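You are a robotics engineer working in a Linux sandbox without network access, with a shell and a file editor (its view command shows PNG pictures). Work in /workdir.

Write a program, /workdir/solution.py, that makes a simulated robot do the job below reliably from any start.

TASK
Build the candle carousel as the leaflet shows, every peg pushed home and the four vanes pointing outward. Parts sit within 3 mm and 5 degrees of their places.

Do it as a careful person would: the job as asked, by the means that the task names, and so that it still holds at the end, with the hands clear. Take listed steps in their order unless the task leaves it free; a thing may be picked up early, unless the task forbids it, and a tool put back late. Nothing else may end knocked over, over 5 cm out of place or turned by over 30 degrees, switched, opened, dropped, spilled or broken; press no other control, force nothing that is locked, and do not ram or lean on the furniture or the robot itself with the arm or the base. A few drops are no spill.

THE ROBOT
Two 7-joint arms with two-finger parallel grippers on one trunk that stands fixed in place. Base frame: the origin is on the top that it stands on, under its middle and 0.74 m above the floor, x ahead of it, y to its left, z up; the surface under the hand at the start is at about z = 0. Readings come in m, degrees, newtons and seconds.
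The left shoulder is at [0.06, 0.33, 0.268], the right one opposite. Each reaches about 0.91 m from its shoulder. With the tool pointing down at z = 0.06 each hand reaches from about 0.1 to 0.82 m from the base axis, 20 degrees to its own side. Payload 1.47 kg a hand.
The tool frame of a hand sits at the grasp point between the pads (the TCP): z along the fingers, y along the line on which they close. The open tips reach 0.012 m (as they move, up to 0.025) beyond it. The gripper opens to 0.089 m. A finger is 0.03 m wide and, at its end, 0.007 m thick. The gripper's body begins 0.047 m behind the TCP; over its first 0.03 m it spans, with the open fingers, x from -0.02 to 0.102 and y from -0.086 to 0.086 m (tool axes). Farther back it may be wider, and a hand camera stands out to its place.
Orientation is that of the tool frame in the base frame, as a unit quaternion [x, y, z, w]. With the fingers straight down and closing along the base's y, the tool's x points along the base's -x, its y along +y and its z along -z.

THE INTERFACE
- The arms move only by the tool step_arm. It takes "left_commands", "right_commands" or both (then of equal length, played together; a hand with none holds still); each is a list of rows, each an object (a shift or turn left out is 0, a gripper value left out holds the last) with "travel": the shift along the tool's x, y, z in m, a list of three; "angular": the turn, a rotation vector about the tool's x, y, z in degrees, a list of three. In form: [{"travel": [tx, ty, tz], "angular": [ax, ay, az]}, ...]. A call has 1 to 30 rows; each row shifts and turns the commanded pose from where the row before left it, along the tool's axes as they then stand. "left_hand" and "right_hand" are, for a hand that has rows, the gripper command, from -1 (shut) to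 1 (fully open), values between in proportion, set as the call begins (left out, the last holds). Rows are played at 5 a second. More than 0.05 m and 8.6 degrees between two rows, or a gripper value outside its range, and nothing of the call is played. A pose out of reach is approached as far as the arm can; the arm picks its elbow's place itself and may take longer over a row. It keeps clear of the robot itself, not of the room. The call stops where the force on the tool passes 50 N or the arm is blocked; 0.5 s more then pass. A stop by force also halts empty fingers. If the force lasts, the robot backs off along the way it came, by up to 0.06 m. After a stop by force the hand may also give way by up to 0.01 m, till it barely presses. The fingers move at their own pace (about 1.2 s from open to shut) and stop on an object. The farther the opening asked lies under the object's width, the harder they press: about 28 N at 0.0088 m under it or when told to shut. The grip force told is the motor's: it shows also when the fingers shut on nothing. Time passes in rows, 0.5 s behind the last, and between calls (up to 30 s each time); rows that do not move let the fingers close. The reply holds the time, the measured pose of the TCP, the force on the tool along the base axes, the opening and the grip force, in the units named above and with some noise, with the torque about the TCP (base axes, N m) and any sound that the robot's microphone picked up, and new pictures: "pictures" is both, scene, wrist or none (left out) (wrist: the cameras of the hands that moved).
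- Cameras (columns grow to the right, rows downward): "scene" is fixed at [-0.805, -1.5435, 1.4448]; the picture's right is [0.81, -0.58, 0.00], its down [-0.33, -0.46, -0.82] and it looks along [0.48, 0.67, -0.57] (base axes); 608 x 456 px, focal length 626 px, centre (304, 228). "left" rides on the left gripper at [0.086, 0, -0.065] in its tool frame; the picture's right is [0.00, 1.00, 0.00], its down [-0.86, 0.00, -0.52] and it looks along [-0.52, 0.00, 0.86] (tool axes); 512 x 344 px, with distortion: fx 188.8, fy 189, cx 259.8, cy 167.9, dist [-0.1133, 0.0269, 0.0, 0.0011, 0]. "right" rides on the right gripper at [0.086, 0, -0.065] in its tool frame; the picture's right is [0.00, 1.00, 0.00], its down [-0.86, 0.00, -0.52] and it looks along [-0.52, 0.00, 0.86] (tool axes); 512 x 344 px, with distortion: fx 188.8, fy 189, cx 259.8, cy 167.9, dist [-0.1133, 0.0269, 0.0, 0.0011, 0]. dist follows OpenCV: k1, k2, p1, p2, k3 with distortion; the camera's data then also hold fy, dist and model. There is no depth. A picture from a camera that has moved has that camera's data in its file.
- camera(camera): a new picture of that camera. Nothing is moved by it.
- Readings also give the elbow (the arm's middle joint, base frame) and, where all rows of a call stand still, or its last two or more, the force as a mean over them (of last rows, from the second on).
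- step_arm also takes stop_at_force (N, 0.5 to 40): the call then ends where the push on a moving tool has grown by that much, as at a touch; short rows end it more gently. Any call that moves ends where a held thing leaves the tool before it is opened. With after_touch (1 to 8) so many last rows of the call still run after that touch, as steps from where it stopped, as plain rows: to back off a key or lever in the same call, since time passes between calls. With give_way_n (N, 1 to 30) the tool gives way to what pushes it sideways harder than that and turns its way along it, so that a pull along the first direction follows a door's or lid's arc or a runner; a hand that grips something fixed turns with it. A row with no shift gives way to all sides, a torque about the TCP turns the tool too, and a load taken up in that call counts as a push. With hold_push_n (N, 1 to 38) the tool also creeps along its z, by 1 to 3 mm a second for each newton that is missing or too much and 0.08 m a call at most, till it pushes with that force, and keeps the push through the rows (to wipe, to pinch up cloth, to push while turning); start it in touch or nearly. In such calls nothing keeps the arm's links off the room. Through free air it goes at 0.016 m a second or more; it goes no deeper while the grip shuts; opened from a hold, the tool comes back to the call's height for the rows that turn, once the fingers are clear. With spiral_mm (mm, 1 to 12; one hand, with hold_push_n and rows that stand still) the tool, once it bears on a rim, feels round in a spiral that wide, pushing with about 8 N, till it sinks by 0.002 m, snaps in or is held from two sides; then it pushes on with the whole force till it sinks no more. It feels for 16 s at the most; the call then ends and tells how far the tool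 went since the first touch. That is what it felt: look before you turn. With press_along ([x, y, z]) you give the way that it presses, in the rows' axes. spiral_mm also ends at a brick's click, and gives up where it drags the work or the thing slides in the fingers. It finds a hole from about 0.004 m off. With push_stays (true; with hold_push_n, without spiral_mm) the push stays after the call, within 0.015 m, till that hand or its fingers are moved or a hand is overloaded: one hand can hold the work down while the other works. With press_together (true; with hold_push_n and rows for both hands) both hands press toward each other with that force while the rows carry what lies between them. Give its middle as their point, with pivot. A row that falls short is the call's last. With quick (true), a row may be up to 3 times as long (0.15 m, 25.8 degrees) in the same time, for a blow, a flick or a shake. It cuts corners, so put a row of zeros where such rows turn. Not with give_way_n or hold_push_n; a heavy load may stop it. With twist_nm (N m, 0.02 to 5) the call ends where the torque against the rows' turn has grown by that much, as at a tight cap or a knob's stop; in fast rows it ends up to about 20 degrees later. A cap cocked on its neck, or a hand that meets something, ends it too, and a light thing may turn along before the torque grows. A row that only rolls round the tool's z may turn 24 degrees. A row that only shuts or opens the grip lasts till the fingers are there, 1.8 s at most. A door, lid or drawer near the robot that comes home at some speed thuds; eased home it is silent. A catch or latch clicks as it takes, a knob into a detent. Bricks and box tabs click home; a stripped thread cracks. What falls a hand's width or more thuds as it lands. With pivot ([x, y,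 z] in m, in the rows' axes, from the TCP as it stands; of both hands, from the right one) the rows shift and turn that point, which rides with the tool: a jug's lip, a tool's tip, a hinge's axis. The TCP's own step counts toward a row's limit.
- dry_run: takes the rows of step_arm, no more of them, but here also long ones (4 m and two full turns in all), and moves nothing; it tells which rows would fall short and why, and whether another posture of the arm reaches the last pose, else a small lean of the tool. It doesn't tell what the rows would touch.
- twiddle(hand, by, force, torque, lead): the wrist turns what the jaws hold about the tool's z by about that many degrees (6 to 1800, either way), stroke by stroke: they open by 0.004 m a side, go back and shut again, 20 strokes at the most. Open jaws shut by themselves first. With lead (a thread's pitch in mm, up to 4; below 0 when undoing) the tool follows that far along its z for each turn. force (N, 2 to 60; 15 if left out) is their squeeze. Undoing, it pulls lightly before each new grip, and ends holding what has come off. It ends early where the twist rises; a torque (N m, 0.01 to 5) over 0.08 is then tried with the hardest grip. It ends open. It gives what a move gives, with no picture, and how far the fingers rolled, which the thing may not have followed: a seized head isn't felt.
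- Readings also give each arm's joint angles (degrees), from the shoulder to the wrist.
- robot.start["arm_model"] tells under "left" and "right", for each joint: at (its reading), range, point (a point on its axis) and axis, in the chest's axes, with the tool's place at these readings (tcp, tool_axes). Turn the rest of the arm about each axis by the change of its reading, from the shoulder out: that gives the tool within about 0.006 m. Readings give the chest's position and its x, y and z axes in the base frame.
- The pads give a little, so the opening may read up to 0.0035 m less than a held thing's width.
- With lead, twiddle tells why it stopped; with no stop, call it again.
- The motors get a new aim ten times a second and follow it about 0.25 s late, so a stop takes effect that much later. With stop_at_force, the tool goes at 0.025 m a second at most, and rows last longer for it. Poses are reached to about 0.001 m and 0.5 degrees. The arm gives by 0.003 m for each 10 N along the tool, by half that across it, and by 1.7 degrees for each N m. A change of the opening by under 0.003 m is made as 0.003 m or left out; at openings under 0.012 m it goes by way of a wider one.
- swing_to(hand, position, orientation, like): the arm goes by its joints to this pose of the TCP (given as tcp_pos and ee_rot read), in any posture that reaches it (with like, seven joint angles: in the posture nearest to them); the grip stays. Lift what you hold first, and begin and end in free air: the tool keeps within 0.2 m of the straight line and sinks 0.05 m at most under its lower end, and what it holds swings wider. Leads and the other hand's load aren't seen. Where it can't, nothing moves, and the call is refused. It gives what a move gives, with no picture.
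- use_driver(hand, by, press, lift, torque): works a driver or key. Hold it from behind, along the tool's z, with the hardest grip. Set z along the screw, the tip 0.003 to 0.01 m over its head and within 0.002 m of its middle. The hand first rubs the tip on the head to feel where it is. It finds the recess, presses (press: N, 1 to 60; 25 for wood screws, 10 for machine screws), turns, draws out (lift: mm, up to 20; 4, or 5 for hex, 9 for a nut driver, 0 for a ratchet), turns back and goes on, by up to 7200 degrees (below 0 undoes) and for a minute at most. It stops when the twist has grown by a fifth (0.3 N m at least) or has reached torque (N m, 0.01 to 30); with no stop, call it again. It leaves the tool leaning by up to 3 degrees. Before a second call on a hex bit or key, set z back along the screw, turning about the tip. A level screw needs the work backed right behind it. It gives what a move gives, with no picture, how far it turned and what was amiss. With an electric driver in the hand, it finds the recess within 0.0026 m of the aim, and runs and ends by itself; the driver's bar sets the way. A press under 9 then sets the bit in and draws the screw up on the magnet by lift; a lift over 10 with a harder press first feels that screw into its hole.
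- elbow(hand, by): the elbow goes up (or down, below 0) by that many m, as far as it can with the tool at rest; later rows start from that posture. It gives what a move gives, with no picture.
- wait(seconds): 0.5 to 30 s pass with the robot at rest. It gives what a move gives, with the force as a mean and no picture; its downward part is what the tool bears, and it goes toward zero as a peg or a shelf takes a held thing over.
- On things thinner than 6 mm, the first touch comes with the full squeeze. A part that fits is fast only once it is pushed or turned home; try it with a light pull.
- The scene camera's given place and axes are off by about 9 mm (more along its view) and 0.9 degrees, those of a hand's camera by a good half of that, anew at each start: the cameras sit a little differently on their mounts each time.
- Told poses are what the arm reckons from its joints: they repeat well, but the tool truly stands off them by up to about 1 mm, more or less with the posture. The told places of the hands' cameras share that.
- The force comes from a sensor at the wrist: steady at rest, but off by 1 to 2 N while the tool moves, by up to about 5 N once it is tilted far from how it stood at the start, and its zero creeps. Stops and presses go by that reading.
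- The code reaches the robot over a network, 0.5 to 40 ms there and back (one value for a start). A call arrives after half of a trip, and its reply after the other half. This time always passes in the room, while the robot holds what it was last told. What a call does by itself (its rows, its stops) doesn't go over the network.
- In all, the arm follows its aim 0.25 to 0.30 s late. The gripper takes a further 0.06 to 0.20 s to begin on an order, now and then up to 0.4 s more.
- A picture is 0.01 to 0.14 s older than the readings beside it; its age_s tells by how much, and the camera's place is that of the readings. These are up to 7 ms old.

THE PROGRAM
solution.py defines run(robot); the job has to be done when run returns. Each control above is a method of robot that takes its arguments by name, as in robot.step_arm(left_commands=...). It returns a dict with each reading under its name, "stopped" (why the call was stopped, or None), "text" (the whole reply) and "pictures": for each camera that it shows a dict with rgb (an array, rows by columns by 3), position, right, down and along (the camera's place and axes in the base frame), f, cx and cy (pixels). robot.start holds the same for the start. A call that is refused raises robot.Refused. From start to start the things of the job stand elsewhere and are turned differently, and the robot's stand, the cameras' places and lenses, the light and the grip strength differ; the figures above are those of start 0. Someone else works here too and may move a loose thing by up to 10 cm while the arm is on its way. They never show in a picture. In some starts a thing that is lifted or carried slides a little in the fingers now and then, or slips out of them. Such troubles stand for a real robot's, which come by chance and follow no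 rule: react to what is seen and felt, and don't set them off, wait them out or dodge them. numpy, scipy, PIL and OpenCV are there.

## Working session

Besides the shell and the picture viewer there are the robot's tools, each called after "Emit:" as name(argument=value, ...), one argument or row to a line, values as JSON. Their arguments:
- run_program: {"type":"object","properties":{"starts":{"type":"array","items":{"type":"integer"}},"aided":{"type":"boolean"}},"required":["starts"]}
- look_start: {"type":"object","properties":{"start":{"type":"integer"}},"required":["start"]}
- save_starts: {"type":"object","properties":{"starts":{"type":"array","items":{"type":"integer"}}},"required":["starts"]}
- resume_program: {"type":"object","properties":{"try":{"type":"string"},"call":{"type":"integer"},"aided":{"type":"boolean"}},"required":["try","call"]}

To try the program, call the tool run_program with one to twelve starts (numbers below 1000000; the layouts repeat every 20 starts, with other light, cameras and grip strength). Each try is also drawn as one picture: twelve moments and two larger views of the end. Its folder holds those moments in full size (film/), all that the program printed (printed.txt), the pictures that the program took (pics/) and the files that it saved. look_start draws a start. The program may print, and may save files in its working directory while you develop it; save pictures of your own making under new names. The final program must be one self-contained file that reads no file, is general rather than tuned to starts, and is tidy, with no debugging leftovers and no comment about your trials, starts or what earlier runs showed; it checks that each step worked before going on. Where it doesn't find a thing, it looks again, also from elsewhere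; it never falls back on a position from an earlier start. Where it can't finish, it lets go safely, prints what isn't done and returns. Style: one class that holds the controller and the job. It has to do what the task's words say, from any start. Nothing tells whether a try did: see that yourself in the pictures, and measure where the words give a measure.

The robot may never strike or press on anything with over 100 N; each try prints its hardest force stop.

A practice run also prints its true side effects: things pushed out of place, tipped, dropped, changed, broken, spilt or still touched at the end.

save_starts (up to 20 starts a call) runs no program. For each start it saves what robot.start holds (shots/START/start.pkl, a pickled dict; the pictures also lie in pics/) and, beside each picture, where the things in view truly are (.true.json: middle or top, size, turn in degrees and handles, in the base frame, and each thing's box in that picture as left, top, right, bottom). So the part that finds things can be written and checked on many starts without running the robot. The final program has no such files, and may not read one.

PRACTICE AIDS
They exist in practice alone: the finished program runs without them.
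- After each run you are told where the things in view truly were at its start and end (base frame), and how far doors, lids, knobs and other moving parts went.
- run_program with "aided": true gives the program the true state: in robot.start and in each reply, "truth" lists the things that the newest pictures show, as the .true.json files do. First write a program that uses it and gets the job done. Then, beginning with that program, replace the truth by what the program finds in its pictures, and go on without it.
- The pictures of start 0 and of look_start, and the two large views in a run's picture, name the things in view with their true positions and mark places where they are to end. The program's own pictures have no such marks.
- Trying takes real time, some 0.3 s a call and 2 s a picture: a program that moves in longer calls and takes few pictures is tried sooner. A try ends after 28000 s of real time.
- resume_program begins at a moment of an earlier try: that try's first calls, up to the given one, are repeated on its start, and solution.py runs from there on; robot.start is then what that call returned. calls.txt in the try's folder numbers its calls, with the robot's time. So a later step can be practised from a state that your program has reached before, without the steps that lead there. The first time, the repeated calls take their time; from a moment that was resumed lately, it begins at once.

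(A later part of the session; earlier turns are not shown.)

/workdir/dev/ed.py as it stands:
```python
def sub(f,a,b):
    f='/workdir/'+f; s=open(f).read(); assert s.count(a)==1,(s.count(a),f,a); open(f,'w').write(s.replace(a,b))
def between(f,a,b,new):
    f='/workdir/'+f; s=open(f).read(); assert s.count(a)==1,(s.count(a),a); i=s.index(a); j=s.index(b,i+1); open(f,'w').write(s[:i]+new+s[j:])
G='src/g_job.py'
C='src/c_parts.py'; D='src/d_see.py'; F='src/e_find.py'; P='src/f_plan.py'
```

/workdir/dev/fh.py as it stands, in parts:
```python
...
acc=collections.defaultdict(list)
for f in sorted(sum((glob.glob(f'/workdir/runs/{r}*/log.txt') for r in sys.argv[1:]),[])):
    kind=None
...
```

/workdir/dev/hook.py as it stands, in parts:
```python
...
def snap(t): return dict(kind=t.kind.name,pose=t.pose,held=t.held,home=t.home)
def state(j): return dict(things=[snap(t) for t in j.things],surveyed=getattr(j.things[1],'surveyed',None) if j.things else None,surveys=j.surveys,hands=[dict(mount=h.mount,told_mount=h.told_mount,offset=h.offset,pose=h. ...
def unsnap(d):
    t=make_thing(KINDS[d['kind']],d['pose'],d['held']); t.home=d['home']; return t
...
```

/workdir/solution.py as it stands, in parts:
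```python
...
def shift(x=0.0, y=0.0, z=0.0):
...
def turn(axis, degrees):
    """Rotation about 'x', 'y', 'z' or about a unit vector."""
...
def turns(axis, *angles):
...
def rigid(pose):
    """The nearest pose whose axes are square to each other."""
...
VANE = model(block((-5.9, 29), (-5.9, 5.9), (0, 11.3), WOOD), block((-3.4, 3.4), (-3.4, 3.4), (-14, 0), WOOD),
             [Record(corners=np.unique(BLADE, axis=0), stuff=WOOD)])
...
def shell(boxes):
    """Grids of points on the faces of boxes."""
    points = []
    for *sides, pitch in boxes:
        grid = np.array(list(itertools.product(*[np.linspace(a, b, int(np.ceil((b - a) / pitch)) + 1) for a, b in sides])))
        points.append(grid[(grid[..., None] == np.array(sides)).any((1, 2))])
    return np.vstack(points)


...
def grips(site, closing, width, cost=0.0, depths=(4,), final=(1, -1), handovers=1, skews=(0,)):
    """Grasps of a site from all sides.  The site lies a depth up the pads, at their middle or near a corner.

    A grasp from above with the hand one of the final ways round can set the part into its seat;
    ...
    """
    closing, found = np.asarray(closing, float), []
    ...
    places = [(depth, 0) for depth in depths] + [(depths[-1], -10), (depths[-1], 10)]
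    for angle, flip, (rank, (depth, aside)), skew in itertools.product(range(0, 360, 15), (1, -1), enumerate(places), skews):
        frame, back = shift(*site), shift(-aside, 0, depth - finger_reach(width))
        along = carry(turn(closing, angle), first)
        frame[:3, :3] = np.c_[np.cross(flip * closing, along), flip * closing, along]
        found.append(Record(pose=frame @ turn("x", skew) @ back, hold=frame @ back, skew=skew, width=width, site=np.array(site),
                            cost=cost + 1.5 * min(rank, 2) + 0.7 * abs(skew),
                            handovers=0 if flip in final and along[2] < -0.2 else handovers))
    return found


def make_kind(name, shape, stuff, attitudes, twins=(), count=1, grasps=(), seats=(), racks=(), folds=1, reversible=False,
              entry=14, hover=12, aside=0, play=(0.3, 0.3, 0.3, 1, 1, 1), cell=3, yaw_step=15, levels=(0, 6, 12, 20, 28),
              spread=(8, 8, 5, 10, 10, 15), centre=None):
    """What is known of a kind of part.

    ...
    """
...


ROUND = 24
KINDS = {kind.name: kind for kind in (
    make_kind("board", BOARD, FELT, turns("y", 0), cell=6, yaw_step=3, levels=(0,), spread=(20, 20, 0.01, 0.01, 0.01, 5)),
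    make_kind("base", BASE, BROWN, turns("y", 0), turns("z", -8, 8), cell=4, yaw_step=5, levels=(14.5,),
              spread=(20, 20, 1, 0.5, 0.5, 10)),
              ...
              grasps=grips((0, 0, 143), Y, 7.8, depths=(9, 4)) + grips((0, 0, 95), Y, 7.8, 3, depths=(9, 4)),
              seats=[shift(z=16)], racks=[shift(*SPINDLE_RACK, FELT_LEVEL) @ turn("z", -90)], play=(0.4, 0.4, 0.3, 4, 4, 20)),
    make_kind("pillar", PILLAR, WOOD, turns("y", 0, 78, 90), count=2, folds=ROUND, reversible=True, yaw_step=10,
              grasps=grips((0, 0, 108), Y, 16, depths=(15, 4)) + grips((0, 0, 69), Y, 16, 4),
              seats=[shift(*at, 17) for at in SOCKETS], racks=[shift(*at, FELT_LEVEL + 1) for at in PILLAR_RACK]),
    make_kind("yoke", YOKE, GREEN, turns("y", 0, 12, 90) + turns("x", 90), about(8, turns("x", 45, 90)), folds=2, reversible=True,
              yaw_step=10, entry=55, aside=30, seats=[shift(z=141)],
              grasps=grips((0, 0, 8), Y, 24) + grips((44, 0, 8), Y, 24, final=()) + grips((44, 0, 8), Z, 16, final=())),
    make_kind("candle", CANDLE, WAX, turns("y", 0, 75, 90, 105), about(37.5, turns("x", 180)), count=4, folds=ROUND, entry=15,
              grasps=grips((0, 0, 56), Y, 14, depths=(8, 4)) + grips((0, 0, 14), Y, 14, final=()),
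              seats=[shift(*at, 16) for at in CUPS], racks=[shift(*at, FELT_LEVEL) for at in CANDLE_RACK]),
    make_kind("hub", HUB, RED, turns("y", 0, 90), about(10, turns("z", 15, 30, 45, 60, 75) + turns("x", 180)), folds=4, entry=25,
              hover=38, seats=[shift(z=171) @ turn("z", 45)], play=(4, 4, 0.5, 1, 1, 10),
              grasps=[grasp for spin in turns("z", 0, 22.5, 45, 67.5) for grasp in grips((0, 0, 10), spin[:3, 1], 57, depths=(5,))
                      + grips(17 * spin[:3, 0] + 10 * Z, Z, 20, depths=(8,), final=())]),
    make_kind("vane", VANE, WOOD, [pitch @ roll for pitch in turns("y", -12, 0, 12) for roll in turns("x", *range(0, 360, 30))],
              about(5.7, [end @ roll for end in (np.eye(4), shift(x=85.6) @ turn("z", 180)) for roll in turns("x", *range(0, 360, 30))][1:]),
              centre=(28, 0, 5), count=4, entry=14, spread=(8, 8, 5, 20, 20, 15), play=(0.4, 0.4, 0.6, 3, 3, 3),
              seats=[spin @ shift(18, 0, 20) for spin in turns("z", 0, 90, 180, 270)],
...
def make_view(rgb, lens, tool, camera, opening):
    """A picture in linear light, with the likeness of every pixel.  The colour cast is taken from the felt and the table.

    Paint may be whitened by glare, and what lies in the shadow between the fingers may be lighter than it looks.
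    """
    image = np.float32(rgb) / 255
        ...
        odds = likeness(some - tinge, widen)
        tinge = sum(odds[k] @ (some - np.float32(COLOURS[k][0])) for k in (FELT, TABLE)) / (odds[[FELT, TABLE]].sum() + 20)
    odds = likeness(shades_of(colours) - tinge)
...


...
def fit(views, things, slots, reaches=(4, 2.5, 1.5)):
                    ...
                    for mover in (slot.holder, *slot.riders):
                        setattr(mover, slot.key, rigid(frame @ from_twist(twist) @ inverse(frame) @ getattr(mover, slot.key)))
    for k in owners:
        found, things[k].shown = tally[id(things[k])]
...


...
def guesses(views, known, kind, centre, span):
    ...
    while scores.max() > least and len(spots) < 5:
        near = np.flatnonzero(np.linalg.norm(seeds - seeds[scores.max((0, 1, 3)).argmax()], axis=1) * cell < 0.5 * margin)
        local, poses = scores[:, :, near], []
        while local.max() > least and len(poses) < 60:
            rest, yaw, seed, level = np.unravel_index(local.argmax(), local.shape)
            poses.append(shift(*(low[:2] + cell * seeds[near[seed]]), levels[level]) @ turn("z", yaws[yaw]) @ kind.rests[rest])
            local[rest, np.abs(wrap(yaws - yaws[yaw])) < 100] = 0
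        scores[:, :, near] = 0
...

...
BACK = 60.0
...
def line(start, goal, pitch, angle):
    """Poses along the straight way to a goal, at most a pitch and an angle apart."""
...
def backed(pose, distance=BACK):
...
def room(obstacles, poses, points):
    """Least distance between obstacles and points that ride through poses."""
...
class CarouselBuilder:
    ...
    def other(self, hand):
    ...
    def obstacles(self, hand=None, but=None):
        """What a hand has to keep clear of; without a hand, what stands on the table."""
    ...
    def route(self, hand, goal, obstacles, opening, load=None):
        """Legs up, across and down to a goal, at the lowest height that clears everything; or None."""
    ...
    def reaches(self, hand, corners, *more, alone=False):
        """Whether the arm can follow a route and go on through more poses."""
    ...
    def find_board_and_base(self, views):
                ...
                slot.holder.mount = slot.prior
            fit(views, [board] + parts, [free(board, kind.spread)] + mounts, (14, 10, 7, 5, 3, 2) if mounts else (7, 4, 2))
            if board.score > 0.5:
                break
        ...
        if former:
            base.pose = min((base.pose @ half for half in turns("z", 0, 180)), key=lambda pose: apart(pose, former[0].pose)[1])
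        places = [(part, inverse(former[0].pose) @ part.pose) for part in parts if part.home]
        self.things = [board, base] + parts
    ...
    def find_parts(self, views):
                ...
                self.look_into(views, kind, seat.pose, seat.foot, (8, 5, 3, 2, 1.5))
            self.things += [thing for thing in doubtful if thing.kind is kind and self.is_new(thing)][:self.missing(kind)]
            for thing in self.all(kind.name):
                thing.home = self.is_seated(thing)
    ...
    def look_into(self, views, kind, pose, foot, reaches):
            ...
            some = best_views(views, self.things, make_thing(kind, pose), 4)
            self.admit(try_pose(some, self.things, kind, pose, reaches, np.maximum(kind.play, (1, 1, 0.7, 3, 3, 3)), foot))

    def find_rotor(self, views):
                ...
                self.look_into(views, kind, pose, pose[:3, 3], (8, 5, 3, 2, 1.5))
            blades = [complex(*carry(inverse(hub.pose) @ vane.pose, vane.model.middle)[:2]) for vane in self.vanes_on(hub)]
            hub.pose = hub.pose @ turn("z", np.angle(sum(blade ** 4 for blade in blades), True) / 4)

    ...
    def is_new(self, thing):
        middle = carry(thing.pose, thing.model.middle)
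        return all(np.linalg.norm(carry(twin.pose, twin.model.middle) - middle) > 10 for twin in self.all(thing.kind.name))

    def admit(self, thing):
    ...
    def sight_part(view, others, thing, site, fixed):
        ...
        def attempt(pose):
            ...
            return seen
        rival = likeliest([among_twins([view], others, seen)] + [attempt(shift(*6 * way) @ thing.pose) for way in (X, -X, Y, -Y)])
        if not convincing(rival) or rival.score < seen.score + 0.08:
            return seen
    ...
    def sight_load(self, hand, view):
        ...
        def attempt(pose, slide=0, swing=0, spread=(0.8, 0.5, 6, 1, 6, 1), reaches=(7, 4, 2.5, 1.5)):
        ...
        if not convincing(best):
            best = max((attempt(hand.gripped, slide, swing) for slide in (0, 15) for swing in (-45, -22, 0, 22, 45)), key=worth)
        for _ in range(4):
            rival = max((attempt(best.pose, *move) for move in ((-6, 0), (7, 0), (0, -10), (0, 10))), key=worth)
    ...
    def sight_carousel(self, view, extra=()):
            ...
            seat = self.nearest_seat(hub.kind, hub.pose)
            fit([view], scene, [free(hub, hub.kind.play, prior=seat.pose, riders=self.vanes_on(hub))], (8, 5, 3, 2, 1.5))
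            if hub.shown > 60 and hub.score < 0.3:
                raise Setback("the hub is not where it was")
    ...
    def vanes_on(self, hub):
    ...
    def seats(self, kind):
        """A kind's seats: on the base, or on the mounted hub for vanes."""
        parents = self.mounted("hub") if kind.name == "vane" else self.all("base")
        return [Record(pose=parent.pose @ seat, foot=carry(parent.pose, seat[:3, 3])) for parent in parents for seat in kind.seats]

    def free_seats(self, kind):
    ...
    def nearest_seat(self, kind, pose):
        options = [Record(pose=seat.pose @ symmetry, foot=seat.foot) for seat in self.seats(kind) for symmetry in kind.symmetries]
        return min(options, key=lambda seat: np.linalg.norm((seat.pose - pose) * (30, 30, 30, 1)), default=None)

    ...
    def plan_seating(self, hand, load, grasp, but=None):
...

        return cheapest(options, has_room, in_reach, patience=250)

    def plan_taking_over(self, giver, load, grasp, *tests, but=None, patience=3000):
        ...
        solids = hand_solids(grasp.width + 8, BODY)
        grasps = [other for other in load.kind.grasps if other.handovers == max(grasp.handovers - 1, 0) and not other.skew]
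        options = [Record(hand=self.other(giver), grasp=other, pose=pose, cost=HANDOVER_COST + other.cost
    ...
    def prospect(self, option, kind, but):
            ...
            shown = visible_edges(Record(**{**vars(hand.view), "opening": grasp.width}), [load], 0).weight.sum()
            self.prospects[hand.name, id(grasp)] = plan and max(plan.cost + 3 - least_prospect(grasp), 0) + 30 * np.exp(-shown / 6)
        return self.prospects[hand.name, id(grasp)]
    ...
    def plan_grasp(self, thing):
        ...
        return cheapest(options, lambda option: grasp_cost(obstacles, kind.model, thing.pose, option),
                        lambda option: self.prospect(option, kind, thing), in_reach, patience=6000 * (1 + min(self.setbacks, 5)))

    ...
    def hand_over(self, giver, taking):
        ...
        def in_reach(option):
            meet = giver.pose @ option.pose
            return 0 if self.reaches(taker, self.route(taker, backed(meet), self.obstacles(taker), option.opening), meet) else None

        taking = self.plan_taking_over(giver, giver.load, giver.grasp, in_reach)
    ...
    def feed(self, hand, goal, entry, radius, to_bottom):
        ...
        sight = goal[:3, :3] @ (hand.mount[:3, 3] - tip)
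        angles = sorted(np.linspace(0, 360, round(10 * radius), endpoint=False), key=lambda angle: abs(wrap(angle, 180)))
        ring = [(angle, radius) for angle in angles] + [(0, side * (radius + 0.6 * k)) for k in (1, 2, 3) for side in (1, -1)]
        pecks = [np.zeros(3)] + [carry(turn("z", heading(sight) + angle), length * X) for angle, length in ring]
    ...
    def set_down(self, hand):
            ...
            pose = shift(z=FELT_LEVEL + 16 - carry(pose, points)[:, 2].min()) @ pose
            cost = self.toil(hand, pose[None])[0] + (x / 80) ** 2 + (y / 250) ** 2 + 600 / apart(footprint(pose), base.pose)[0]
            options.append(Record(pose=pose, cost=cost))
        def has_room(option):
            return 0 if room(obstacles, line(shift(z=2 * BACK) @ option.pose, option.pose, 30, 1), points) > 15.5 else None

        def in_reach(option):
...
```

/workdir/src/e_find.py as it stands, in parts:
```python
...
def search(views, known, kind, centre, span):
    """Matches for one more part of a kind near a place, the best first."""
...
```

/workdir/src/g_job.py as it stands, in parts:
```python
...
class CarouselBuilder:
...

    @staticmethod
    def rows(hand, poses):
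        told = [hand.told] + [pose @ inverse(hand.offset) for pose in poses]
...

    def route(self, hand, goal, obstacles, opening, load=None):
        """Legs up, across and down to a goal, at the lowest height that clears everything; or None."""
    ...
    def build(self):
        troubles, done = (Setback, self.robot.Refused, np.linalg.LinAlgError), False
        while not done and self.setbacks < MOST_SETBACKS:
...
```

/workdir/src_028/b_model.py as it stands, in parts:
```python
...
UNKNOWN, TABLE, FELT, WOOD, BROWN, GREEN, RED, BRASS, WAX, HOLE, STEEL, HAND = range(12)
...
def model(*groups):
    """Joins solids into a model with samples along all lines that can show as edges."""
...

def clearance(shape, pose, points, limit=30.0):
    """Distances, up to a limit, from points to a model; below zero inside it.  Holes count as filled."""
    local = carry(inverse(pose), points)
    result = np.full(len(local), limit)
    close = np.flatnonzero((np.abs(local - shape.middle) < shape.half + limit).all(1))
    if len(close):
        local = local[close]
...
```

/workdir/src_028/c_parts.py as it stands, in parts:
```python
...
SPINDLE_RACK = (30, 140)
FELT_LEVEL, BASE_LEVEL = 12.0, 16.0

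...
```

```bash
cd /workdir && cp solution.py /tmp/before.py && cat > /tmp/e.py <<'E'
import sys; sys.path.insert(0,'dev')
from ed import *
B='src/b_model.py'
# whitespace only
sub(B,'\n\n\n\n\ndef clearance','\n\n\ndef clearance')
sub(C,'''        grid = np.array(list(itertools.product(*[np.linspace(a, b, int(np.ceil((b - a) / pitch)) + 1) for a, b in sides])))''',
'''        grid = np.array(list(itertools.product(
            *[np.linspace(a, b, int(np.ceil((b - a) / pitch)) + 1) for a, b in sides])))''')
sub(C,'''    for angle, flip, (rank, (depth, aside)), skew in itertools.product(range(0, 360, 15), (1, -1), enumerate(places), skews):''',
'''    for angle, flip, (rank, (depth, aside)), skew in itertools.product(
            range(0, 360, 15), (1, -1), enumerate(places), skews):''')
sub(C,'''width=width, site=np.array(site),
                            cost=''','''width=width,
                            site=np.array(site), cost=''')
sub(C,'''def make_kind(name, shape, stuff, attitudes, twins=(), count=1, grasps=(), seats=(), racks=(), folds=1, reversible=False,
              entry=14, hover=12, aside=0, play=(0.3, 0.3, 0.3, 1, 1, 1), cell=3, yaw_step=15, levels=(0, 6, 12, 20, 28),
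              spread=(8, 8, 5, 10, 10, 15), centre=None):''','''def make_kind(name, shape, stuff, attitudes, twins=(), count=1, grasps=(), seats=(), racks=(), folds=1,
              reversible=False, entry=14, hover=12, aside=0, play=(0.3, 0.3, 0.3, 1, 1, 1), cell=3, yaw_step=15,
              levels=(0, 6, 12, 20, 28), spread=(8, 8, 5, 10, 10, 15), centre=None):''')
sub(C,'levels=(0,), spread=(20, 20, 0.01','levels=(0,),\n              spread=(20, 20, 0.01')
sub(C,'''turn("z", -90)], play=(0.4, 0.4, 0.3, 4, 4, 20)),''','''turn("z", -90)],\n              play=(0.4, 0.4, 0.3, 4, 4, 20)),''')
sub(C,'''turns("x", 45, 90)), folds=2, reversible=True,
              yaw_step''','''turns("x", 45, 90)), folds=2,
              reversible=True, yaw_step''')
sub(C,'''turns("x", 180)), count=4, folds=ROUND, entry=15,
''','''turns("x", 180)),
              count=4, folds=ROUND, entry=15,
''')
sub(C,'''turns("x", 180)), folds=4, entry=25,
              hover=38,''','''turns("x", 180)),
              folds=4, entry=25, hover=38,''')
sub(C,'''turns("z", 0, 22.5, 45, 67.5) for grasp in grips(''','''turns("z", 0, 22.5, 45, 67.5)
                      for grasp in grips(''')
sub(C,'''    make_kind("vane", VANE, WOOD, [pitch @''','''    make_kind("vane", VANE, WOOD,
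              [pitch @''')
sub(C,'''turn("z", 180)) for roll in turns("x", *range(0, 360, 30))][1:]),''','''turn("z", 180))
                          for roll in turns("x", *range(0, 360, 30))][1:]),''')
sub(D,'''for k in (FELT, TABLE)) / (odds''','''for k in (FELT, TABLE)) \\
            / (odds''')
sub(D,'''setattr(mover, slot.key, rigid(frame @''','''setattr(mover, slot.key,
                                rigid(frame @''')
sub(F,'''near = np.flatnonzero(np.linalg.norm(seeds''','''near = np.flatnonzero(
            np.linalg.norm(seeds''')
sub(F,'''levels[level]) @ turn("z", yaws[yaw])''','''levels[level])
                         @ turn("z", yaws[yaw])''')
sub(P,'''** 2 + (np.maximum(np.abs(twist) - 135, 0) / 8) ** 2 \\
''','''** 2 \\
        + (np.maximum(np.abs(twist) - 135, 0) / 8) ** 2 \\
''')
sub(G,'''+ mounts, (14, 10, 7, 5, 3, 2) if''','''+ mounts,
                (14, 10, 7, 5, 3, 2) if''')
sub(G,'''turns("z", 0, 180)), key=lambda pose''','''turns("z", 0, 180)),
                            key=lambda pose''')
sub(G,'''[thing for thing in doubtful if thing.kind is kind and self.is_new(thing)][:self''','''[thing for thing in doubtful
                            if thing.kind is kind and self.is_new(thing)][:self''')
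sub(G,'''pose, reaches, np.maximum(kind.play''','''pose, reaches,
                                np.maximum(kind.play''')
sub(G,'''vane.model.middle)[:2]) for vane in self.vanes_on(hub)]''','''vane.model.middle)[:2])
                      for vane in self.vanes_on(hub)]''')
sub(G,'''- middle) > 10 for twin in''','''- middle) > 10
                   for twin in''')
sub(G,'''others, seen)] + [attempt(shift''','''others, seen)]
                          + [attempt(shift''')
sub(G,'''max((attempt(hand.gripped, slide, swing) for slide''','''max((attempt(hand.gripped, slide, swing)
                        for slide''')
sub(G,'''riders=self.vanes_on(hub))], (8, 5, 3, 2, 1.5))''','''riders=self.vanes_on(hub))],
                (8, 5, 3, 2, 1.5))''')
sub(G,'''seat[:3, 3])) for parent in parents''','''seat[:3, 3]))
                for parent in parents''')
sub(G,'''foot=seat.foot) for seat in self.seats(kind)''','''foot=seat.foot)
                   for seat in self.seats(kind)''')
sub(G,'''load.kind.grasps if other.handovers''','''load.kind.grasps
                  if other.handovers''')
sub(G,'''= plan and max(plan.cost + 3''','''= plan and \\
                max(plan.cost + 3''')
sub(G,'''in_reach, patience=6000''','''in_reach,
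                        patience=6000''')
sub(G,'''endpoint=False), key=lambda angle''','''endpoint=False),
                        key=lambda angle''')
sub(G,'''for angle in angles] + [(0, side''','''for angle in angles] \\
            + [(0, side''')
sub(G,'''(y / 250) ** 2 + 600 /''','''(y / 250) ** 2 \\
                + 600 /''')
E
python3 /tmp/e.py && cat > build.py <<'E'
import glob,sys
s='\n\n\n'.join(open(f).read().strip('\n') for f in sorted(glob.glob('/workdir/src/[a-g]_*.py')))+'\n'
if len(sys.argv)>1:
    s+=f"\n\nHOOK={sys.argv[1]!r}\nexec(compile(open('/workdir/dev/hook.py').read(),'hook.py','exec'))\n"
open('/workdir/solution.py','w').write(s); compile(s,'solution.py','exec'); print(len(s.split('\n')),'lines')
E
python3 build.py && python3 -c "
import ast;print(ast.dump(ast.parse(open('/tmp/before.py').read()))==ast.dump(ast.parse(open('solution.py').read())))"
cat > /tmp/e.py <<'E'
import sys; sys.path.insert(0,'dev')
from ed import *
sub(D,'''"""A picture in linear light, with the likeness of every pixel.  The colour cast is taken from the felt and the table.

    Paint''','''"""A picture in linear light, with the likeness of every pixel.

    The colour cast is taken from the felt and the table.
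    Paint''')
sub(G,'''            return 0 if self.reaches(giver, corners, backed(option.pose)) and \\
                self.reaches(taker, self.route(taker, backed(meet), obstacles, taking.opening), meet, alone=True) else None
''','''            if not self.reaches(giver, corners, backed(option.pose)):
                return None
            corners = self.route(taker, backed(meet), obstacles, taking.opening)
            return 0 if self.reaches(taker, corners, meet, alone=True) else None
''')
sub(G,'''            return 0 if self.reaches(taker, self.route(taker, backed(meet), self.obstacles(taker), option.opening), meet) else None
''','''            corners = self.route(taker, backed(meet), self.obstacles(taker), option.opening)
            return 0 if self.reaches(taker, corners, meet) else None
''')
sub(G,'''            return 0 if room(obstacles, line(shift(z=2 * BACK) @ option.pose, option.pose, 30, 1), points) > 15.5 else None
''','''            way = line(shift(z=2 * BACK) @ option.pose, option.pose, 30, 1)
            return 0 if room(obstacles, way, points) > 15.5 else None
''')
E
python3 /tmp/e.py; python3 build.py; awk 'length>120 {print FILENAME":"FNR": "length": "$0}' solution.py; grep -n " $" solution.py | head
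python3 - <<'E'
import ast,re,collections
s=open('/workdir/solution.py').read(); t=ast.parse(s)
names=collections.Counter(re.findall(r'\w+',s))
for n in ast.walk(t):
    if isinstance(n,(ast.FunctionDef,)) and names[n.name]<2: print('unused def',n.name)
    if isinstance(n,ast.Name) and isinstance(n.ctx,ast.Store) and names[n.id]<2: print('unused',n.id)
for f in ast.walk(t):
    if isinstance(f,ast.FunctionDef):
        st={n.id for n in ast.walk(f) if isinstance(n,ast.Name) and isinstance(n.ctx,ast.Store)}|{a.arg for a in f.args.args}
        ld={n.id for n in ast.walk(f) if isinstance(n,ast.Name) and isinstance(n.ctx,ast.Load)}
        if st-ld-{'_'}: print(f.name,st-ld-{'_'})
E
grep -n -i "start\b.*[0-9]\|trial\|run \|debug\|truth" solution.py | grep "#\|\"\"\"" 
```

```text
1876 lines
True
1881 lines
unused def __init__
unused BASE_LEVEL
route {'self'}
1005:    """An option of about the least cost.  Each test adds to the cost or rules it out, and is run only when needed."""
```

```bash
cd /workdir && cat > /tmp/e.py <<'E'
import sys; sys.path.insert(0,'dev')
from ed import *
sub(C,'FELT_LEVEL, BASE_LEVEL = 12.0, 16.0','FELT_LEVEL = 12.0')
sub(G,'    def route(self, hand,','    @staticmethod\n    def route(hand,')
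sub(G,'np.linalg.LinAlgError)','ValueError)')
E
python3 /tmp/e.py; python3 build.py 'most=10'
cat > dev/sumr.py <<'E'
# python3 dev/sumr.py 029 : setbacks and the last survey's errors of each run
import sys,glob,re,numpy as np
for d in sorted(glob.glob(f'/workdir/runs/{sys.argv[1]}_*')):
    L=open(d+'/log.txt').read().split('\n')
    k=max(i for i,l in enumerate(L) if ' mounts ' in l); z=[]
    for l in L[k+1:]:
        m=re.search(r'err \[(.*?)\]',l)
        if m and 'HOME' in l: z.append(float(m[1].split()[2]))
    print(d[-12:],L[-2][:34],'home',len(z),'z err %.1f..%.1f'%(min(z or [0]),max(z or [0])),'truings',sum('truing True' in l for l in L),'feedfail',sum('feed False' in l for l in L))
    for i,l in enumerate(L):
        if '!!' in l or 'NOTE' in l and 'changed by as much' not in l or 'Traceback' in l: print('   ',i+1,re.sub(' +',' ',l)[:170])
E
python3 dev/sumr.py 028
```

```text
1886 lines
028_start217 1461.5 152.7  end calls 1002 views home 13 z err 0.4..1.7 truings 1 feedfail 1
028_start320 1496.5 334.4  end calls 945 views  home 13 z err 0.9..3.6 truings 0 feedfail 0
    245 1071.7 101.7 !! take RuntimeError('the vane is not where it was')
    345 1313.4 221.9 !! pick RuntimeError('no pillar is in sight that a hand can take')
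    373 1403.1 324.8 !! pick RuntimeError('no pillar is in sight that a hand can take')
028_start321 1153.3 117.5  end calls 805 views  home 13 z err 0.1..1.3 truings 0 feedfail 0
028_start326 1219.5 128.3  end calls 841 views  home 13 z err -2.6..1.1 truings 1 feedfail 0
028_start329 1278.9 122.7  end calls 910 views  home 13 z err 0.6..2.4 truings 1 feedfail 0
028_start330 1162.5 111.4  end calls 785 views  home 13 z err -0.6..1.7 truings 0 feedfail 0
028_start331 1183.0 137.0  end calls 835 views  home 13 z err 0.1..1.7 truings 0 feedfail 0
028_start334 1383.5 130.8  end calls 1015 views home 13 z err -0.3..1.7 truings 0 feedfail 1
028_start335 1177.7 122.2  end calls 811 views  home 13 z err -1.3..1.3 truings 1 feedfail 0
028_start338 1283.1 132.0  end calls 871 views  home 13 z err -0.1..1.6 truings 1 feedfail 0
    169  672.2 77.1 NOTE left hand out of reach, approached as far as the arm can: row 8 (row 8: joint 1 at its end (1 is at the shoulder); short by 0.019 m and 1.0 degrees)
    171  672.2 77.1 !! pick RuntimeError('the left hand fell short of its aim')
```

Emit:
run_program(
  starts=[340,342,343,344,345,347,348,352,356,359],
  aided=true,
)

```text
start 340: the program ran to its end; ended at 1656 s after 1103 calls; force stops 0; side effects: none; picture: runs/029_start340/film.png
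truly, at the start (base frame, m): carousel base middle [0.275, -0.025, 0.028], turned -90.0 degrees; tree spindle middle [0.32, 0.115, 0.102], turned -90.0 degrees; turned pillar middle [0.315, 0.19, 0.082], turned -90.0 degrees; turned pillar middle [0.315, 0.245, 0.082], turned -90.0 degrees; yoke bar middle [0.395, 0.165, 0.02], turned -90.0 degrees; rotor hub middle [0.39, -0.14, 0.022], turned -90.0 degrees; wooden vane middle [0.275, -0.253, 0.028], turned -90.0 degrees; wooden vane middle [0.335, -0.253, 0.028], turned -90.0 degrees; wooden vane middle [0.395, -0.253, 0.028], turned -90.0 degrees; carousel candle middle [0.23, 0.115, 0.05], turned -90.0 degrees; carousel candle middle [0.23, 0.16, 0.05], turned -90.0 degrees; carousel candle middle [0.23, 0.205, 0.05], turned -90.0 degrees; carousel candle middle [0.23, 0.25, 0.05], turned -90.0 degrees; leaflet middle [0.556, -0.207, 0.133], turned -90.0 degrees; parts board middle [0.29, -0.025, 0.014], turned -90.0 degrees; yellow t-shirt middle [0.574, 0.136, 0.035], its own corners (two of the hem, then the upper outer ends) [[0.598, 0.076, 0.001], [0.551, 0.127, 0.001], [0.585, 0.242, 0.001], [0.613, 0.16, 0.001]], the middle of its top edge [0.595, 0.152, 0.077], 17% lying open
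truly, at the end (base frame, m): carousel base middle [0.275, -0.025, 0.028], turned -90.0 degrees; tree spindle middle [0.275, -0.026, 0.118], turned -123.0 degrees; turned pillar middle [0.275, -0.075, 0.098], turned -103.0 degrees; turned pillar middle [0.275, 0.025, 0.098], turned 15.0 degrees; yoke bar middle [0.275, -0.025, 0.161], turned -90.0 degrees; rotor hub middle [0.275, -0.026, 0.193], turned 135.0 degrees; wooden vane middle [0.07, -0.202, 0.012], turned -5.0 degrees; wooden vane middle [0.232, 0.016, 0.203], turned 135.0 degrees; wooden vane middle [0.232, -0.07, 0.202], turned -135.0 degrees; wooden vane middle [0.318, -0.069, 0.203], turned -45.0 degrees; carousel candle middle [0.223, -0.069, 0.066], turned -105.0 degrees; carousel candle middle [0.328, 0.019, 0.066], turned 30.0 degrees; carousel candle middle [0.223, 0.018, 0.066], turned 135.0 degrees; carousel candle middle [0.327, -0.069, 0.066], turned -60.0 degrees
Setback: the right arm: stopped in row 5 (right hand): the held thing left the tool; the commanded pose is now the measured one.
Setback: no vane is in sight that a hand can take.
Setback: no vane is in sight that a hand can take.
Setback: no vane is in sight that a hand can take.
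Setback: no vane is in sight that a hand can take.
Setback: no vane is in sight that a hand can take.
Setback: no vane is in sight that a hand can take.
Setback: no vane is in sight that a hand can take.
Setback: no vane is in sight that a hand can take.
Setback: no vane is in sight that a hand can take.
Not done: vane.

start 342: the program ran to its end; ended at 1250 s after 863 calls; force stops 0; side effects: none; picture: runs/029_start342/film.png
truly, at the start (base frame, m): carousel base middle [0.294, -0.014, 0.028], turned -77.0 degrees; tree spindle middle [0.37, 0.165, 0.102], turned -90.0 degrees; turned pillar middle [0.365, 0.24, 0.082], turned -90.0 degrees; turned pillar middle [0.365, 0.295, 0.082], turned -90.0 degrees; yoke bar middle [0.445, 0.215, 0.02], turned -90.0 degrees; rotor hub middle [0.44, -0.09, 0.022], turned -90.0 degrees; wooden vane middle [0.194, -0.232, 0.012], turned -49.0 degrees; wooden vane middle [0.325, -0.203, 0.028], turned -90.0 degrees; wooden vane middle [0.385, -0.203, 0.028], turned -90.0 degrees; wooden vane middle [0.445, -0.203, 0.028], turned -90.0 degrees; carousel candle middle [0.28, 0.165, 0.05], turned -90.0 degrees; carousel candle middle [0.28, 0.21, 0.05], turned -90.0 degrees; carousel candle middle [0.28, 0.255, 0.05], turned -90.0 degrees; carousel candle middle [0.28, 0.3, 0.05], turned -90.0 degrees; leaflet middle [0.603, -0.166, 0.133], turned -90.0 degrees; parts board middle [0.34, 0.025, 0.014], turned -90.0 degrees
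truly, at the end (base frame, m): carousel base middle [0.294, -0.014, 0.028], turned -77.0 degrees; tree spindle middle [0.294, -0.014, 0.118], turned -122.0 degrees; turned pillar middle [0.305, -0.063, 0.098], turned -77.0 degrees; turned pillar middle [0.283, 0.035, 0.098], turned -2.0 degrees; yoke bar middle [0.294, -0.014, 0.161], turned -77.0 degrees; rotor hub middle [0.294, -0.014, 0.193], turned 148.0 degrees; wooden vane middle [0.326, 0.038, 0.203], turned 58.0 degrees; wooden vane middle [0.242, 0.018, 0.203], turned 148.0 degrees; wooden vane middle [0.262, -0.066, 0.203], turned -122.0 degrees; wooden vane middle [0.346, -0.046, 0.203], turned -32.0 degrees; carousel candle middle [0.335, 0.04, 0.066], turned -18.0 degrees; carousel candle middle [0.253, -0.069, 0.066], turned 164.0 degrees; carousel candle middle [0.233, 0.017, 0.066], turned 148.0 degrees; carousel candle middle [0.355, -0.045, 0.066], turned -62.0 degrees
The carousel is built.

start 343: the program ran to its end; ended at 1111 s after 785 calls; force stops 0; side effects: none; picture: runs/029_start343/film.png
truly, at the start (base frame, m): carousel base middle [0.275, -0.025, 0.028], turned -90.0 degrees; tree spindle middle [0.32, 0.115, 0.102], turned -90.0 degrees; turned pillar middle [0.315, 0.19, 0.082], turned -90.0 degrees; turned pillar middle [0.315, 0.245, 0.082], turned -90.0 degrees; yoke bar middle [0.4, 0.13, 0.02], turned -92.0 degrees; rotor hub middle [0.339, -0.156, 0.022], turned 91.0 degrees; wooden vane middle [0.162, -0.24, 0.015], turned -40.0 degrees; wooden vane middle [0.275, -0.253, 0.028], turned -90.0 degrees; wooden vane middle [0.335, -0.253, 0.028], turned -90.0 degrees; wooden vane middle [0.395, -0.253, 0.028], turned -90.0 degrees; carousel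 candle middle [0.23, 0.115, 0.05], turned -90.0 degrees; carousel candle middle [0.23, 0.16, 0.05], turned -90.0 degrees; carousel candle middle [0.23, 0.205, 0.05], turned -90.0 degrees; carousel candle middle [0.23, 0.25, 0.05], turned -90.0 degrees; leaflet middle [0.55, -0.225, 0.133], turned -90.0 degrees; yellow t-shirt middle [0.574, 0.136, 0.035], its own corners (two of the hem, then the upper outer ends) [[0.598, 0.076, 0.001], [0.551, 0.127, 0.001], [0.585, 0.242, 0.001], [0.613, 0.16, 0.001]], the middle of its top edge [0.595, 0.152, 0.077], 17% lying open
truly, at the end (base frame, m): carousel base middle [0.275, -0.025, 0.028], turned -90.0 degrees; tree spindle middle [0.275, -0.025, 0.118], turned -105.0 degrees; turned pillar middle [0.275, -0.075, 0.098], turned -98.0 degrees; turned pillar middle [0.275, 0.025, 0.098], turned 17.0 degrees; yoke bar middle [0.274, -0.025, 0.161], turned -90.0 degrees; rotor hub middle [0.275, -0.025, 0.193], turned -136.0 degrees; wooden vane middle [0.318, 0.018, 0.202], turned 44.0 degrees; wooden vane middle [0.232, 0.019, 0.203], turned 135.0 degrees; wooden vane middle [0.232, -0.068, 0.203], turned -135.0 degrees; wooden vane middle [0.317, -0.068, 0.203], turned -46.0 degrees; carousel candle middle [0.223, -0.069, 0.066], turned 15.0 degrees; carousel candle middle [0.327, 0.019, 0.066], turned 30.0 degrees; carousel candle middle [0.222, 0.018, 0.066], turned 135.0 degrees; carousel candle middle [0.327, -0.069, 0.066], turned -44.0 degrees
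The carousel is built.

start 344: the program ran to its end; ended at 1943 s after 1166 calls; force stops 0; side effects: none; picture: runs/029_start344/film.png
truly, at the start (base frame, m): carousel base middle [0.325, 0.025, 0.028], turned -90.0 degrees; tree spindle middle [0.37, 0.165, 0.102], turned -90.0 degrees; turned pillar middle [0.365, 0.24, 0.082], turned -90.0 degrees; turned pillar middle [0.365, 0.295, 0.082], turned -90.0 degrees; yoke bar middle [0.46, 0.182, 0.02], turned 75.0 degrees; rotor hub middle [0.44, -0.09, 0.022], turned -90.0 degrees; wooden vane middle [0.162, -0.206, 0.017], turned 171.0 degrees; wooden vane middle [0.325, -0.203, 0.028], turned -90.0 degrees; wooden vane middle [0.385, -0.203, 0.028], turned -90.0 degrees; wooden vane middle [0.339, -0.12, 0.024], turned -174.0 degrees; carousel candle middle [0.28, 0.165, 0.05], turned -90.0 degrees; carousel candle middle [0.28, 0.21, 0.05], turned -90.0 degrees; carousel candle middle [0.28, 0.255, 0.05], turned -90.0 degrees; carousel candle middle [0.28, 0.3, 0.05], turned -90.0 degrees; leaflet middle [0.6, -0.175, 0.133], turned -90.0 degrees; parts board middle [0.34, 0.025, 0.014], turned -90.0 degrees
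truly, at the end (base frame, m): carousel base middle [0.325, 0.025, 0.028], turned -90.0 degrees; tree spindle middle [0.325, 0.025, 0.118], turned -121.0 degrees; turned pillar middle [0.325, -0.025, 0.098], turned -90.0 degrees; turned pillar middle [0.325, 0.075, 0.098], turned -1.0 degrees; yoke bar middle [0.325, 0.025, 0.161], turned 90.0 degrees; rotor hub middle [0.325, 0.025, 0.193], turned 135.0 degrees; wooden vane middle [0.368, 0.068, 0.203], turned 45.0 degrees; wooden vane middle [0.283, -0.018, 0.203], turned -135.0 degrees; wooden vane middle [0.369, -0.018, 0.203], turned -45.0 degrees; wooden vane middle [0.283, 0.068, 0.203], turned 135.0 degrees; carousel candle middle [0.273, -0.019, 0.066], turned 15.0 degrees; carousel candle middle [0.377, 0.069, 0.066], turned 30.0 degrees; carousel candle middle [0.273, 0.068, 0.066], turned 120.0 degrees; carousel candle middle [0.377, -0.019, 0.066], turned -59.0 degrees
Setback: no hub is in sight that a hand can take.
Setback: no yoke is in sight that a hand can take.
Setback: no spindle is in sight that a hand can take.
Setback: the base is not in sight.
Setback: the base is not in sight.
Setback: the base is not in sight.
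Setback: the base is not in sight.
Setback: the base is not in sight.
Setback: the base is not in sight.
Setback: the base is not in sight.
Not done: spindle, pillar, yoke, candle, hub, vane.

start 345: the program ran to its end; ended at 1263 s after 868 calls; force stops 0; side effects: none; picture: runs/029_start345/film.png
truly, at the start (base frame, m): carousel base middle [0.325, 0.025, 0.028], turned -90.0 degrees; tree spindle middle [0.37, 0.165, 0.102], turned -90.0 degrees; turned pillar middle [0.365, 0.24, 0.082], turned -90.0 degrees; turned pillar middle [0.365, 0.295, 0.082], turned -90.0 degrees; yoke bar middle [0.445, 0.215, 0.02], turned -90.0 degrees; rotor hub middle [0.44, -0.09, 0.022], turned -90.0 degrees; wooden vane middle [0.134, -0.174, 0.011], turned 141.0 degrees; wooden vane middle [0.325, -0.203, 0.028], turned -90.0 degrees; wooden vane middle [0.385, -0.203, 0.028], turned -90.0 degrees; wooden vane middle [0.445, -0.203, 0.028], turned -90.0 degrees; carousel candle middle [0.28, 0.165, 0.05], turned -90.0 degrees; carousel candle middle [0.28, 0.21, 0.05], turned -90.0 degrees; carousel candle middle [0.28, 0.255, 0.05], turned -90.0 degrees; carousel candle middle [0.28, 0.3, 0.05], turned -90.0 degrees; leaflet middle [0.6, -0.175, 0.133], turned -90.0 degrees; parts board middle [0.34, 0.025, 0.014], turned -90.0 degrees
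truly, at the end (base frame, m): carousel base middle [0.325, 0.025, 0.028], turned -90.0 degrees; tree spindle middle [0.325, 0.024, 0.118], turned -120.0 degrees; turned pillar middle [0.325, -0.025, 0.098], turned -90.0 degrees; turned pillar middle [0.325, 0.075, 0.098], turned -1.0 degrees; yoke bar middle [0.325, 0.024, 0.161], turned -90.0 degrees; rotor hub middle [0.325, 0.024, 0.193], turned 135.0 degrees; wooden vane middle [0.368, 0.067, 0.203], turned 45.0 degrees; wooden vane middle [0.282, 0.067, 0.203], turned 135.0 degrees; wooden vane middle [0.282, -0.019, 0.203], turned -135.0 degrees; wooden vane middle [0.368, -0.019, 0.202], turned -45.0 degrees; carousel candle middle [0.273, -0.019, 0.066], turned 15.0 degrees; carousel candle middle [0.377, 0.068, 0.066], turned 29.0 degrees; carousel candle middle [0.273, 0.068, 0.066], turned 135.0 degrees; carousel candle middle [0.377, -0.019, 0.066], turned -59.0 degrees
The carousel is built.

start 347: the program ran to its end; ended at 1161 s after 785 calls; force stops 0; side effects: none; picture: runs/029_start347/film.png
truly, at the start (base frame, m): carousel base middle [0.276, 0.013, 0.028], turned -35.0 degrees; tree spindle middle [0.345, 0.183, 0.102], turned -97.0 degrees; turned pillar middle [0.365, 0.24, 0.082], turned -90.0 degrees; turned pillar middle [0.365, 0.295, 0.082], turned -90.0 degrees; yoke bar middle [0.431, 0.244, 0.02], turned 78.0 degrees; rotor hub middle [0.44, -0.09, 0.022], turned -90.0 degrees; wooden vane middle [0.202, -0.21, 0.015], turned -63.0 degrees; wooden vane middle [0.325, -0.203, 0.028], turned -90.0 degrees; wooden vane middle [0.385, -0.203, 0.028], turned -90.0 degrees; wooden vane middle [0.445, -0.203, 0.028], turned -90.0 degrees; carousel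 candle middle [0.28, 0.165, 0.05], turned -90.0 degrees; carousel candle middle [0.28, 0.21, 0.05], turned -90.0 degrees; carousel candle middle [0.28, 0.255, 0.05], turned -90.0 degrees; carousel candle middle [0.28, 0.3, 0.05], turned -90.0 degrees; leaflet middle [0.6, -0.175, 0.133], turned -90.0 degrees; parts board middle [0.34, 0.025, 0.014], turned -90.0 degrees
truly, at the end (base frame, m): carousel base middle [0.276, 0.013, 0.028], turned -35.0 degrees; tree spindle middle [0.276, 0.012, 0.118], turned -125.0 degrees; turned pillar middle [0.317, -0.016, 0.098], turned -49.0 degrees; turned pillar middle [0.235, 0.041, 0.098], turned 85.0 degrees; yoke bar middle [0.276, 0.013, 0.161], turned 145.0 degrees; rotor hub middle [0.276, 0.012, 0.193], turned 10.0 degrees; wooden vane middle [0.216, 0.001, 0.203], turned -170.0 degrees; wooden vane middle [0.265, 0.072, 0.204], turned 100.0 degrees; wooden vane middle [0.336, 0.023, 0.203], turned 10.0 degrees; wooden vane middle [0.286, -0.048, 0.202], turned -80.0 degrees; carousel candle middle [0.342, 0.03, 0.066], turned -5.0 degrees; carousel candle middle [0.27, 0.08, 0.066], turned 40.0 degrees; carousel candle middle [0.283, -0.055, 0.066], turned -169.0 degrees
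Setback: the left hand fell short of its aim.
The carousel is built.

start 348: the program ran to its end; ended at 1096 s after 779 calls; force stops 0; side effects: none; picture: runs/029_start348/film.png
truly, at the start (base frame, m): carousel base middle [0.325, 0.025, 0.028], turned -90.0 degrees; tree spindle middle [0.337, 0.185, 0.102], turned 12.0 degrees; turned pillar middle [0.365, 0.24, 0.082], turned -90.0 degrees; turned pillar middle [0.365, 0.295, 0.082], turned -90.0 degrees; yoke bar middle [0.445, 0.215, 0.02], turned -90.0 degrees; rotor hub middle [0.44, -0.09, 0.022], turned -90.0 degrees; wooden vane middle [0.227, -0.255, 0.018], turned -171.0 degrees; wooden vane middle [0.325, -0.203, 0.028], turned -90.0 degrees; wooden vane middle [0.385, -0.203, 0.028], turned -90.0 degrees; wooden vane middle [0.445, -0.203, 0.028], turned -90.0 degrees; carousel candle middle [0.28, 0.165, 0.05], turned -90.0 degrees; carousel candle middle [0.28, 0.21, 0.05], turned -90.0 degrees; carousel candle middle [0.28, 0.255, 0.05], turned -90.0 degrees; carousel candle middle [0.28, 0.3, 0.05], turned -90.0 degrees; yellow t-shirt middle [0.624, 0.186, 0.035], its own corners (two of the hem, then the upper outer ends) [[0.648, 0.126, 0.001], [0.601, 0.177, 0.001], [0.635, 0.292, 0.001], [0.663, 0.211, 0.001]], the middle of its top edge [0.645, 0.202, 0.077], 17% lying open; leaflet middle [0.606, -0.142, 0.133], turned -91.0 degrees
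truly, at the end (base frame, m): carousel base middle [0.325, 0.025, 0.028], turned -90.0 degrees; tree spindle middle [0.325, 0.025, 0.118], turned -18.0 degrees; turned pillar middle [0.325, -0.025, 0.098], turned -90.0 degrees; turned pillar middle [0.325, 0.075, 0.098], turned 0.0 degrees; yoke bar middle [0.325, 0.025, 0.161], turned -90.0 degrees; rotor hub middle [0.325, 0.025, 0.193], turned 135.0 degrees; wooden vane middle [0.367, 0.068, 0.203], turned 45.0 degrees; wooden vane middle [0.281, 0.067, 0.203], turned 135.0 degrees; wooden vane middle [0.282, -0.019, 0.203], turned -135.0 degrees; wooden vane middle [0.368, -0.018, 0.203], turned -45.0 degrees; carousel candle middle [0.273, -0.019, 0.066], turned 30.0 degrees; carousel candle middle [0.377, 0.068, 0.066], turned 26.0 degrees; carousel candle middle [0.273, 0.068, 0.066], turned 133.0 degrees; carousel candle middle [0.377, -0.019, 0.066], turned -59.0 degrees
The carousel is built.

start 352: the program ran to its end; ended at 1215 s after 871 calls; force stops 0; side effects: none; picture: runs/029_start352/film.png
truly, at the start (base frame, m): carousel base middle [0.325, 0.025, 0.028], turned -90.0 degrees; tree spindle middle [0.356, 0.183, 0.102], turned -176.0 degrees; turned pillar middle [0.365, 0.24, 0.082], turned -90.0 degrees; turned pillar middle [0.365, 0.295, 0.082], turned -90.0 degrees; yoke bar middle [0.465, 0.134, 0.02], turned 94.0 degrees; rotor hub middle [0.44, -0.09, 0.022], turned -90.0 degrees; wooden vane middle [0.18, -0.245, 0.018], turned 139.0 degrees; wooden vane middle [0.324, -0.115, 0.024], turned -180.0 degrees; wooden vane middle [0.385, -0.203, 0.028], turned -90.0 degrees; wooden vane middle [0.445, -0.203, 0.028], turned -90.0 degrees; carousel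 candle middle [0.28, 0.165, 0.05], turned -90.0 degrees; carousel candle middle [0.28, 0.21, 0.05], turned -90.0 degrees; carousel candle middle [0.28, 0.255, 0.05], turned -90.0 degrees; carousel candle middle [0.28, 0.3, 0.05], turned -90.0 degrees; yellow t-shirt middle [0.624, 0.186, 0.035], its own corners (two of the hem, then the upper outer ends) [[0.648, 0.126, 0.001], [0.601, 0.177, 0.001], [0.635, 0.292, 0.001], [0.663, 0.21, 0.001]], the middle of its top edge [0.645, 0.202, 0.077], 17% lying open; parts board middle [0.34, 0.025, 0.014], turned -90.0 degrees
truly, at the end (base frame, m): carousel base middle [0.325, 0.025, 0.028], turned -90.0 degrees; tree spindle middle [0.326, 0.025, 0.118], turned 150.0 degrees; turned pillar middle [0.325, -0.025, 0.098], turned -90.0 degrees; turned pillar middle [0.325, 0.075, 0.098], turned -1.0 degrees; yoke bar middle [0.325, 0.025, 0.161], turned 90.0 degrees; rotor hub middle [0.326, 0.025, 0.193], turned 135.0 degrees; wooden vane middle [0.368, 0.068, 0.203], turned 45.0 degrees; wooden vane middle [0.282, 0.068, 0.203], turned 135.0 degrees; wooden vane middle [0.283, -0.018, 0.203], turned -135.0 degrees; wooden vane middle [0.369, -0.018, 0.203], turned -45.0 degrees; carousel candle middle [0.273, -0.019, 0.066], turned 14.0 degrees; carousel candle middle [0.377, 0.069, 0.066], turned 30.0 degrees; carousel candle middle [0.273, 0.068, 0.066], turned 135.0 degrees
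The carousel is built.

start 356: the program ran to its end; ended at 1126 s after 771 calls; force stops 0; side effects: none; picture: runs/029_start356/film.png
truly, at the start (base frame, m): carousel base middle [0.325, 0.025, 0.028], turned -90.0 degrees; tree spindle middle [0.37, 0.165, 0.102], turned -90.0 degrees; turned pillar middle [0.365, 0.24, 0.082], turned -90.0 degrees; turned pillar middle [0.365, 0.295, 0.082], turned -90.0 degrees; yoke bar middle [0.445, 0.215, 0.02], turned -90.0 degrees; rotor hub middle [0.44, -0.09, 0.022], turned -90.0 degrees; wooden vane middle [0.21, -0.251, 0.016], turned -145.0 degrees; wooden vane middle [0.325, -0.203, 0.028], turned -90.0 degrees; wooden vane middle [0.385, -0.203, 0.028], turned -90.0 degrees; wooden vane middle [0.445, -0.203, 0.028], turned -90.0 degrees; carousel candle middle [0.28, 0.165, 0.05], turned -90.0 degrees; carousel candle middle [0.28, 0.21, 0.05], turned -90.0 degrees; carousel candle middle [0.28, 0.255, 0.05], turned -90.0 degrees; carousel candle middle [0.28, 0.3, 0.05], turned -90.0 degrees; leaflet middle [0.6, -0.175, 0.133], turned -90.0 degrees; parts board middle [0.34, 0.025, 0.014], turned -90.0 degrees
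truly, at the end (base frame, m): carousel base middle [0.325, 0.025, 0.028], turned -90.0 degrees; tree spindle middle [0.325, 0.025, 0.118], turned -120.0 degrees; turned pillar middle [0.326, -0.025, 0.098], turned -105.0 degrees; turned pillar middle [0.325, 0.075, 0.098], turned 0.0 degrees; yoke bar middle [0.326, 0.025, 0.161], turned -90.0 degrees; rotor hub middle [0.325, 0.025, 0.193], turned 136.0 degrees; wooden vane middle [0.368, 0.068, 0.203], turned 46.0 degrees; wooden vane middle [0.282, 0.067, 0.203], turned 136.0 degrees; wooden vane middle [0.283, -0.019, 0.203], turned -134.0 degrees; wooden vane middle [0.369, -0.018, 0.203], turned -44.0 degrees; carousel candle middle [0.273, -0.019, 0.066], turned 3.0 degrees; carousel candle middle [0.378, 0.069, 0.066], turned 30.0 degrees; carousel candle middle [0.273, 0.068, 0.066], turned 135.0 degrees
The carousel is built.

start 359: the program ran to its end; ended at 1250 s after 877 calls; force stops 0; side effects: none; picture: runs/029_start359/film.png
truly, at the start (base frame, m): carousel base middle [0.305, -0.02, 0.028], turned -1.0 degrees; tree spindle middle [0.37, 0.165, 0.102], turned -90.0 degrees; turned pillar middle [0.365, 0.24, 0.082], turned -90.0 degrees; turned pillar middle [0.365, 0.295, 0.082], turned -90.0 degrees; yoke bar middle [0.445, 0.215, 0.02], turned -90.0 degrees; rotor hub middle [0.44, -0.09, 0.022], turned -90.0 degrees; wooden vane middle [0.231, -0.33, 0.011], turned -170.0 degrees; wooden vane middle [0.325, -0.203, 0.028], turned -90.0 degrees; wooden vane middle [0.385, -0.203, 0.028], turned -90.0 degrees; wooden vane middle [0.445, -0.203, 0.028], turned -90.0 degrees; carousel candle middle [0.28, 0.165, 0.05], turned -90.0 degrees; carousel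 candle middle [0.28, 0.21, 0.05], turned -90.0 degrees; carousel candle middle [0.28, 0.255, 0.05], turned -90.0 degrees; carousel candle middle [0.28, 0.3, 0.05], turned -90.0 degrees; leaflet middle [0.6, -0.175, 0.133], turned -90.0 degrees; yellow t-shirt middle [0.624, 0.186, 0.035], its own corners (two of the hem, then the upper outer ends) [[0.648, 0.126, 0.001], [0.601, 0.177, 0.001], [0.635, 0.292, 0.001], [0.663, 0.21, 0.001]], the middle of its top edge [0.645, 0.202, 0.077], 17% lying open
truly, at the end (base frame, m): carousel base middle [0.305, -0.02, 0.028], turned 0.0 degrees; tree spindle middle [0.305, -0.02, 0.118], turned -120.0 degrees; turned pillar middle [0.355, -0.021, 0.098], turned 0.0 degrees; turned pillar middle [0.255, -0.02, 0.098], turned 116.0 degrees; yoke bar middle [0.305, -0.02, 0.161], turned 0.0 degrees; rotor hub middle [0.305, -0.02, 0.193], turned -45.0 degrees; wooden vane middle [0.348, 0.023, 0.203], turned 45.0 degrees; wooden vane middle [0.263, 0.023, 0.203], turned 135.0 degrees; wooden vane middle [0.262, -0.063, 0.203], turned -135.0 degrees; wooden vane middle [0.348, -0.063, 0.203], turned -45.0 degrees; carousel candle middle [0.349, 0.032, 0.066], turned 45.0 degrees; carousel candle middle [0.261, -0.072, 0.066], turned -138.0 degrees; carousel candle middle [0.262, 0.032, 0.066], turned 56.0 degrees; carousel candle middle [0.348, -0.072, 0.066], turned -148.0 degrees
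The carousel is built.
```

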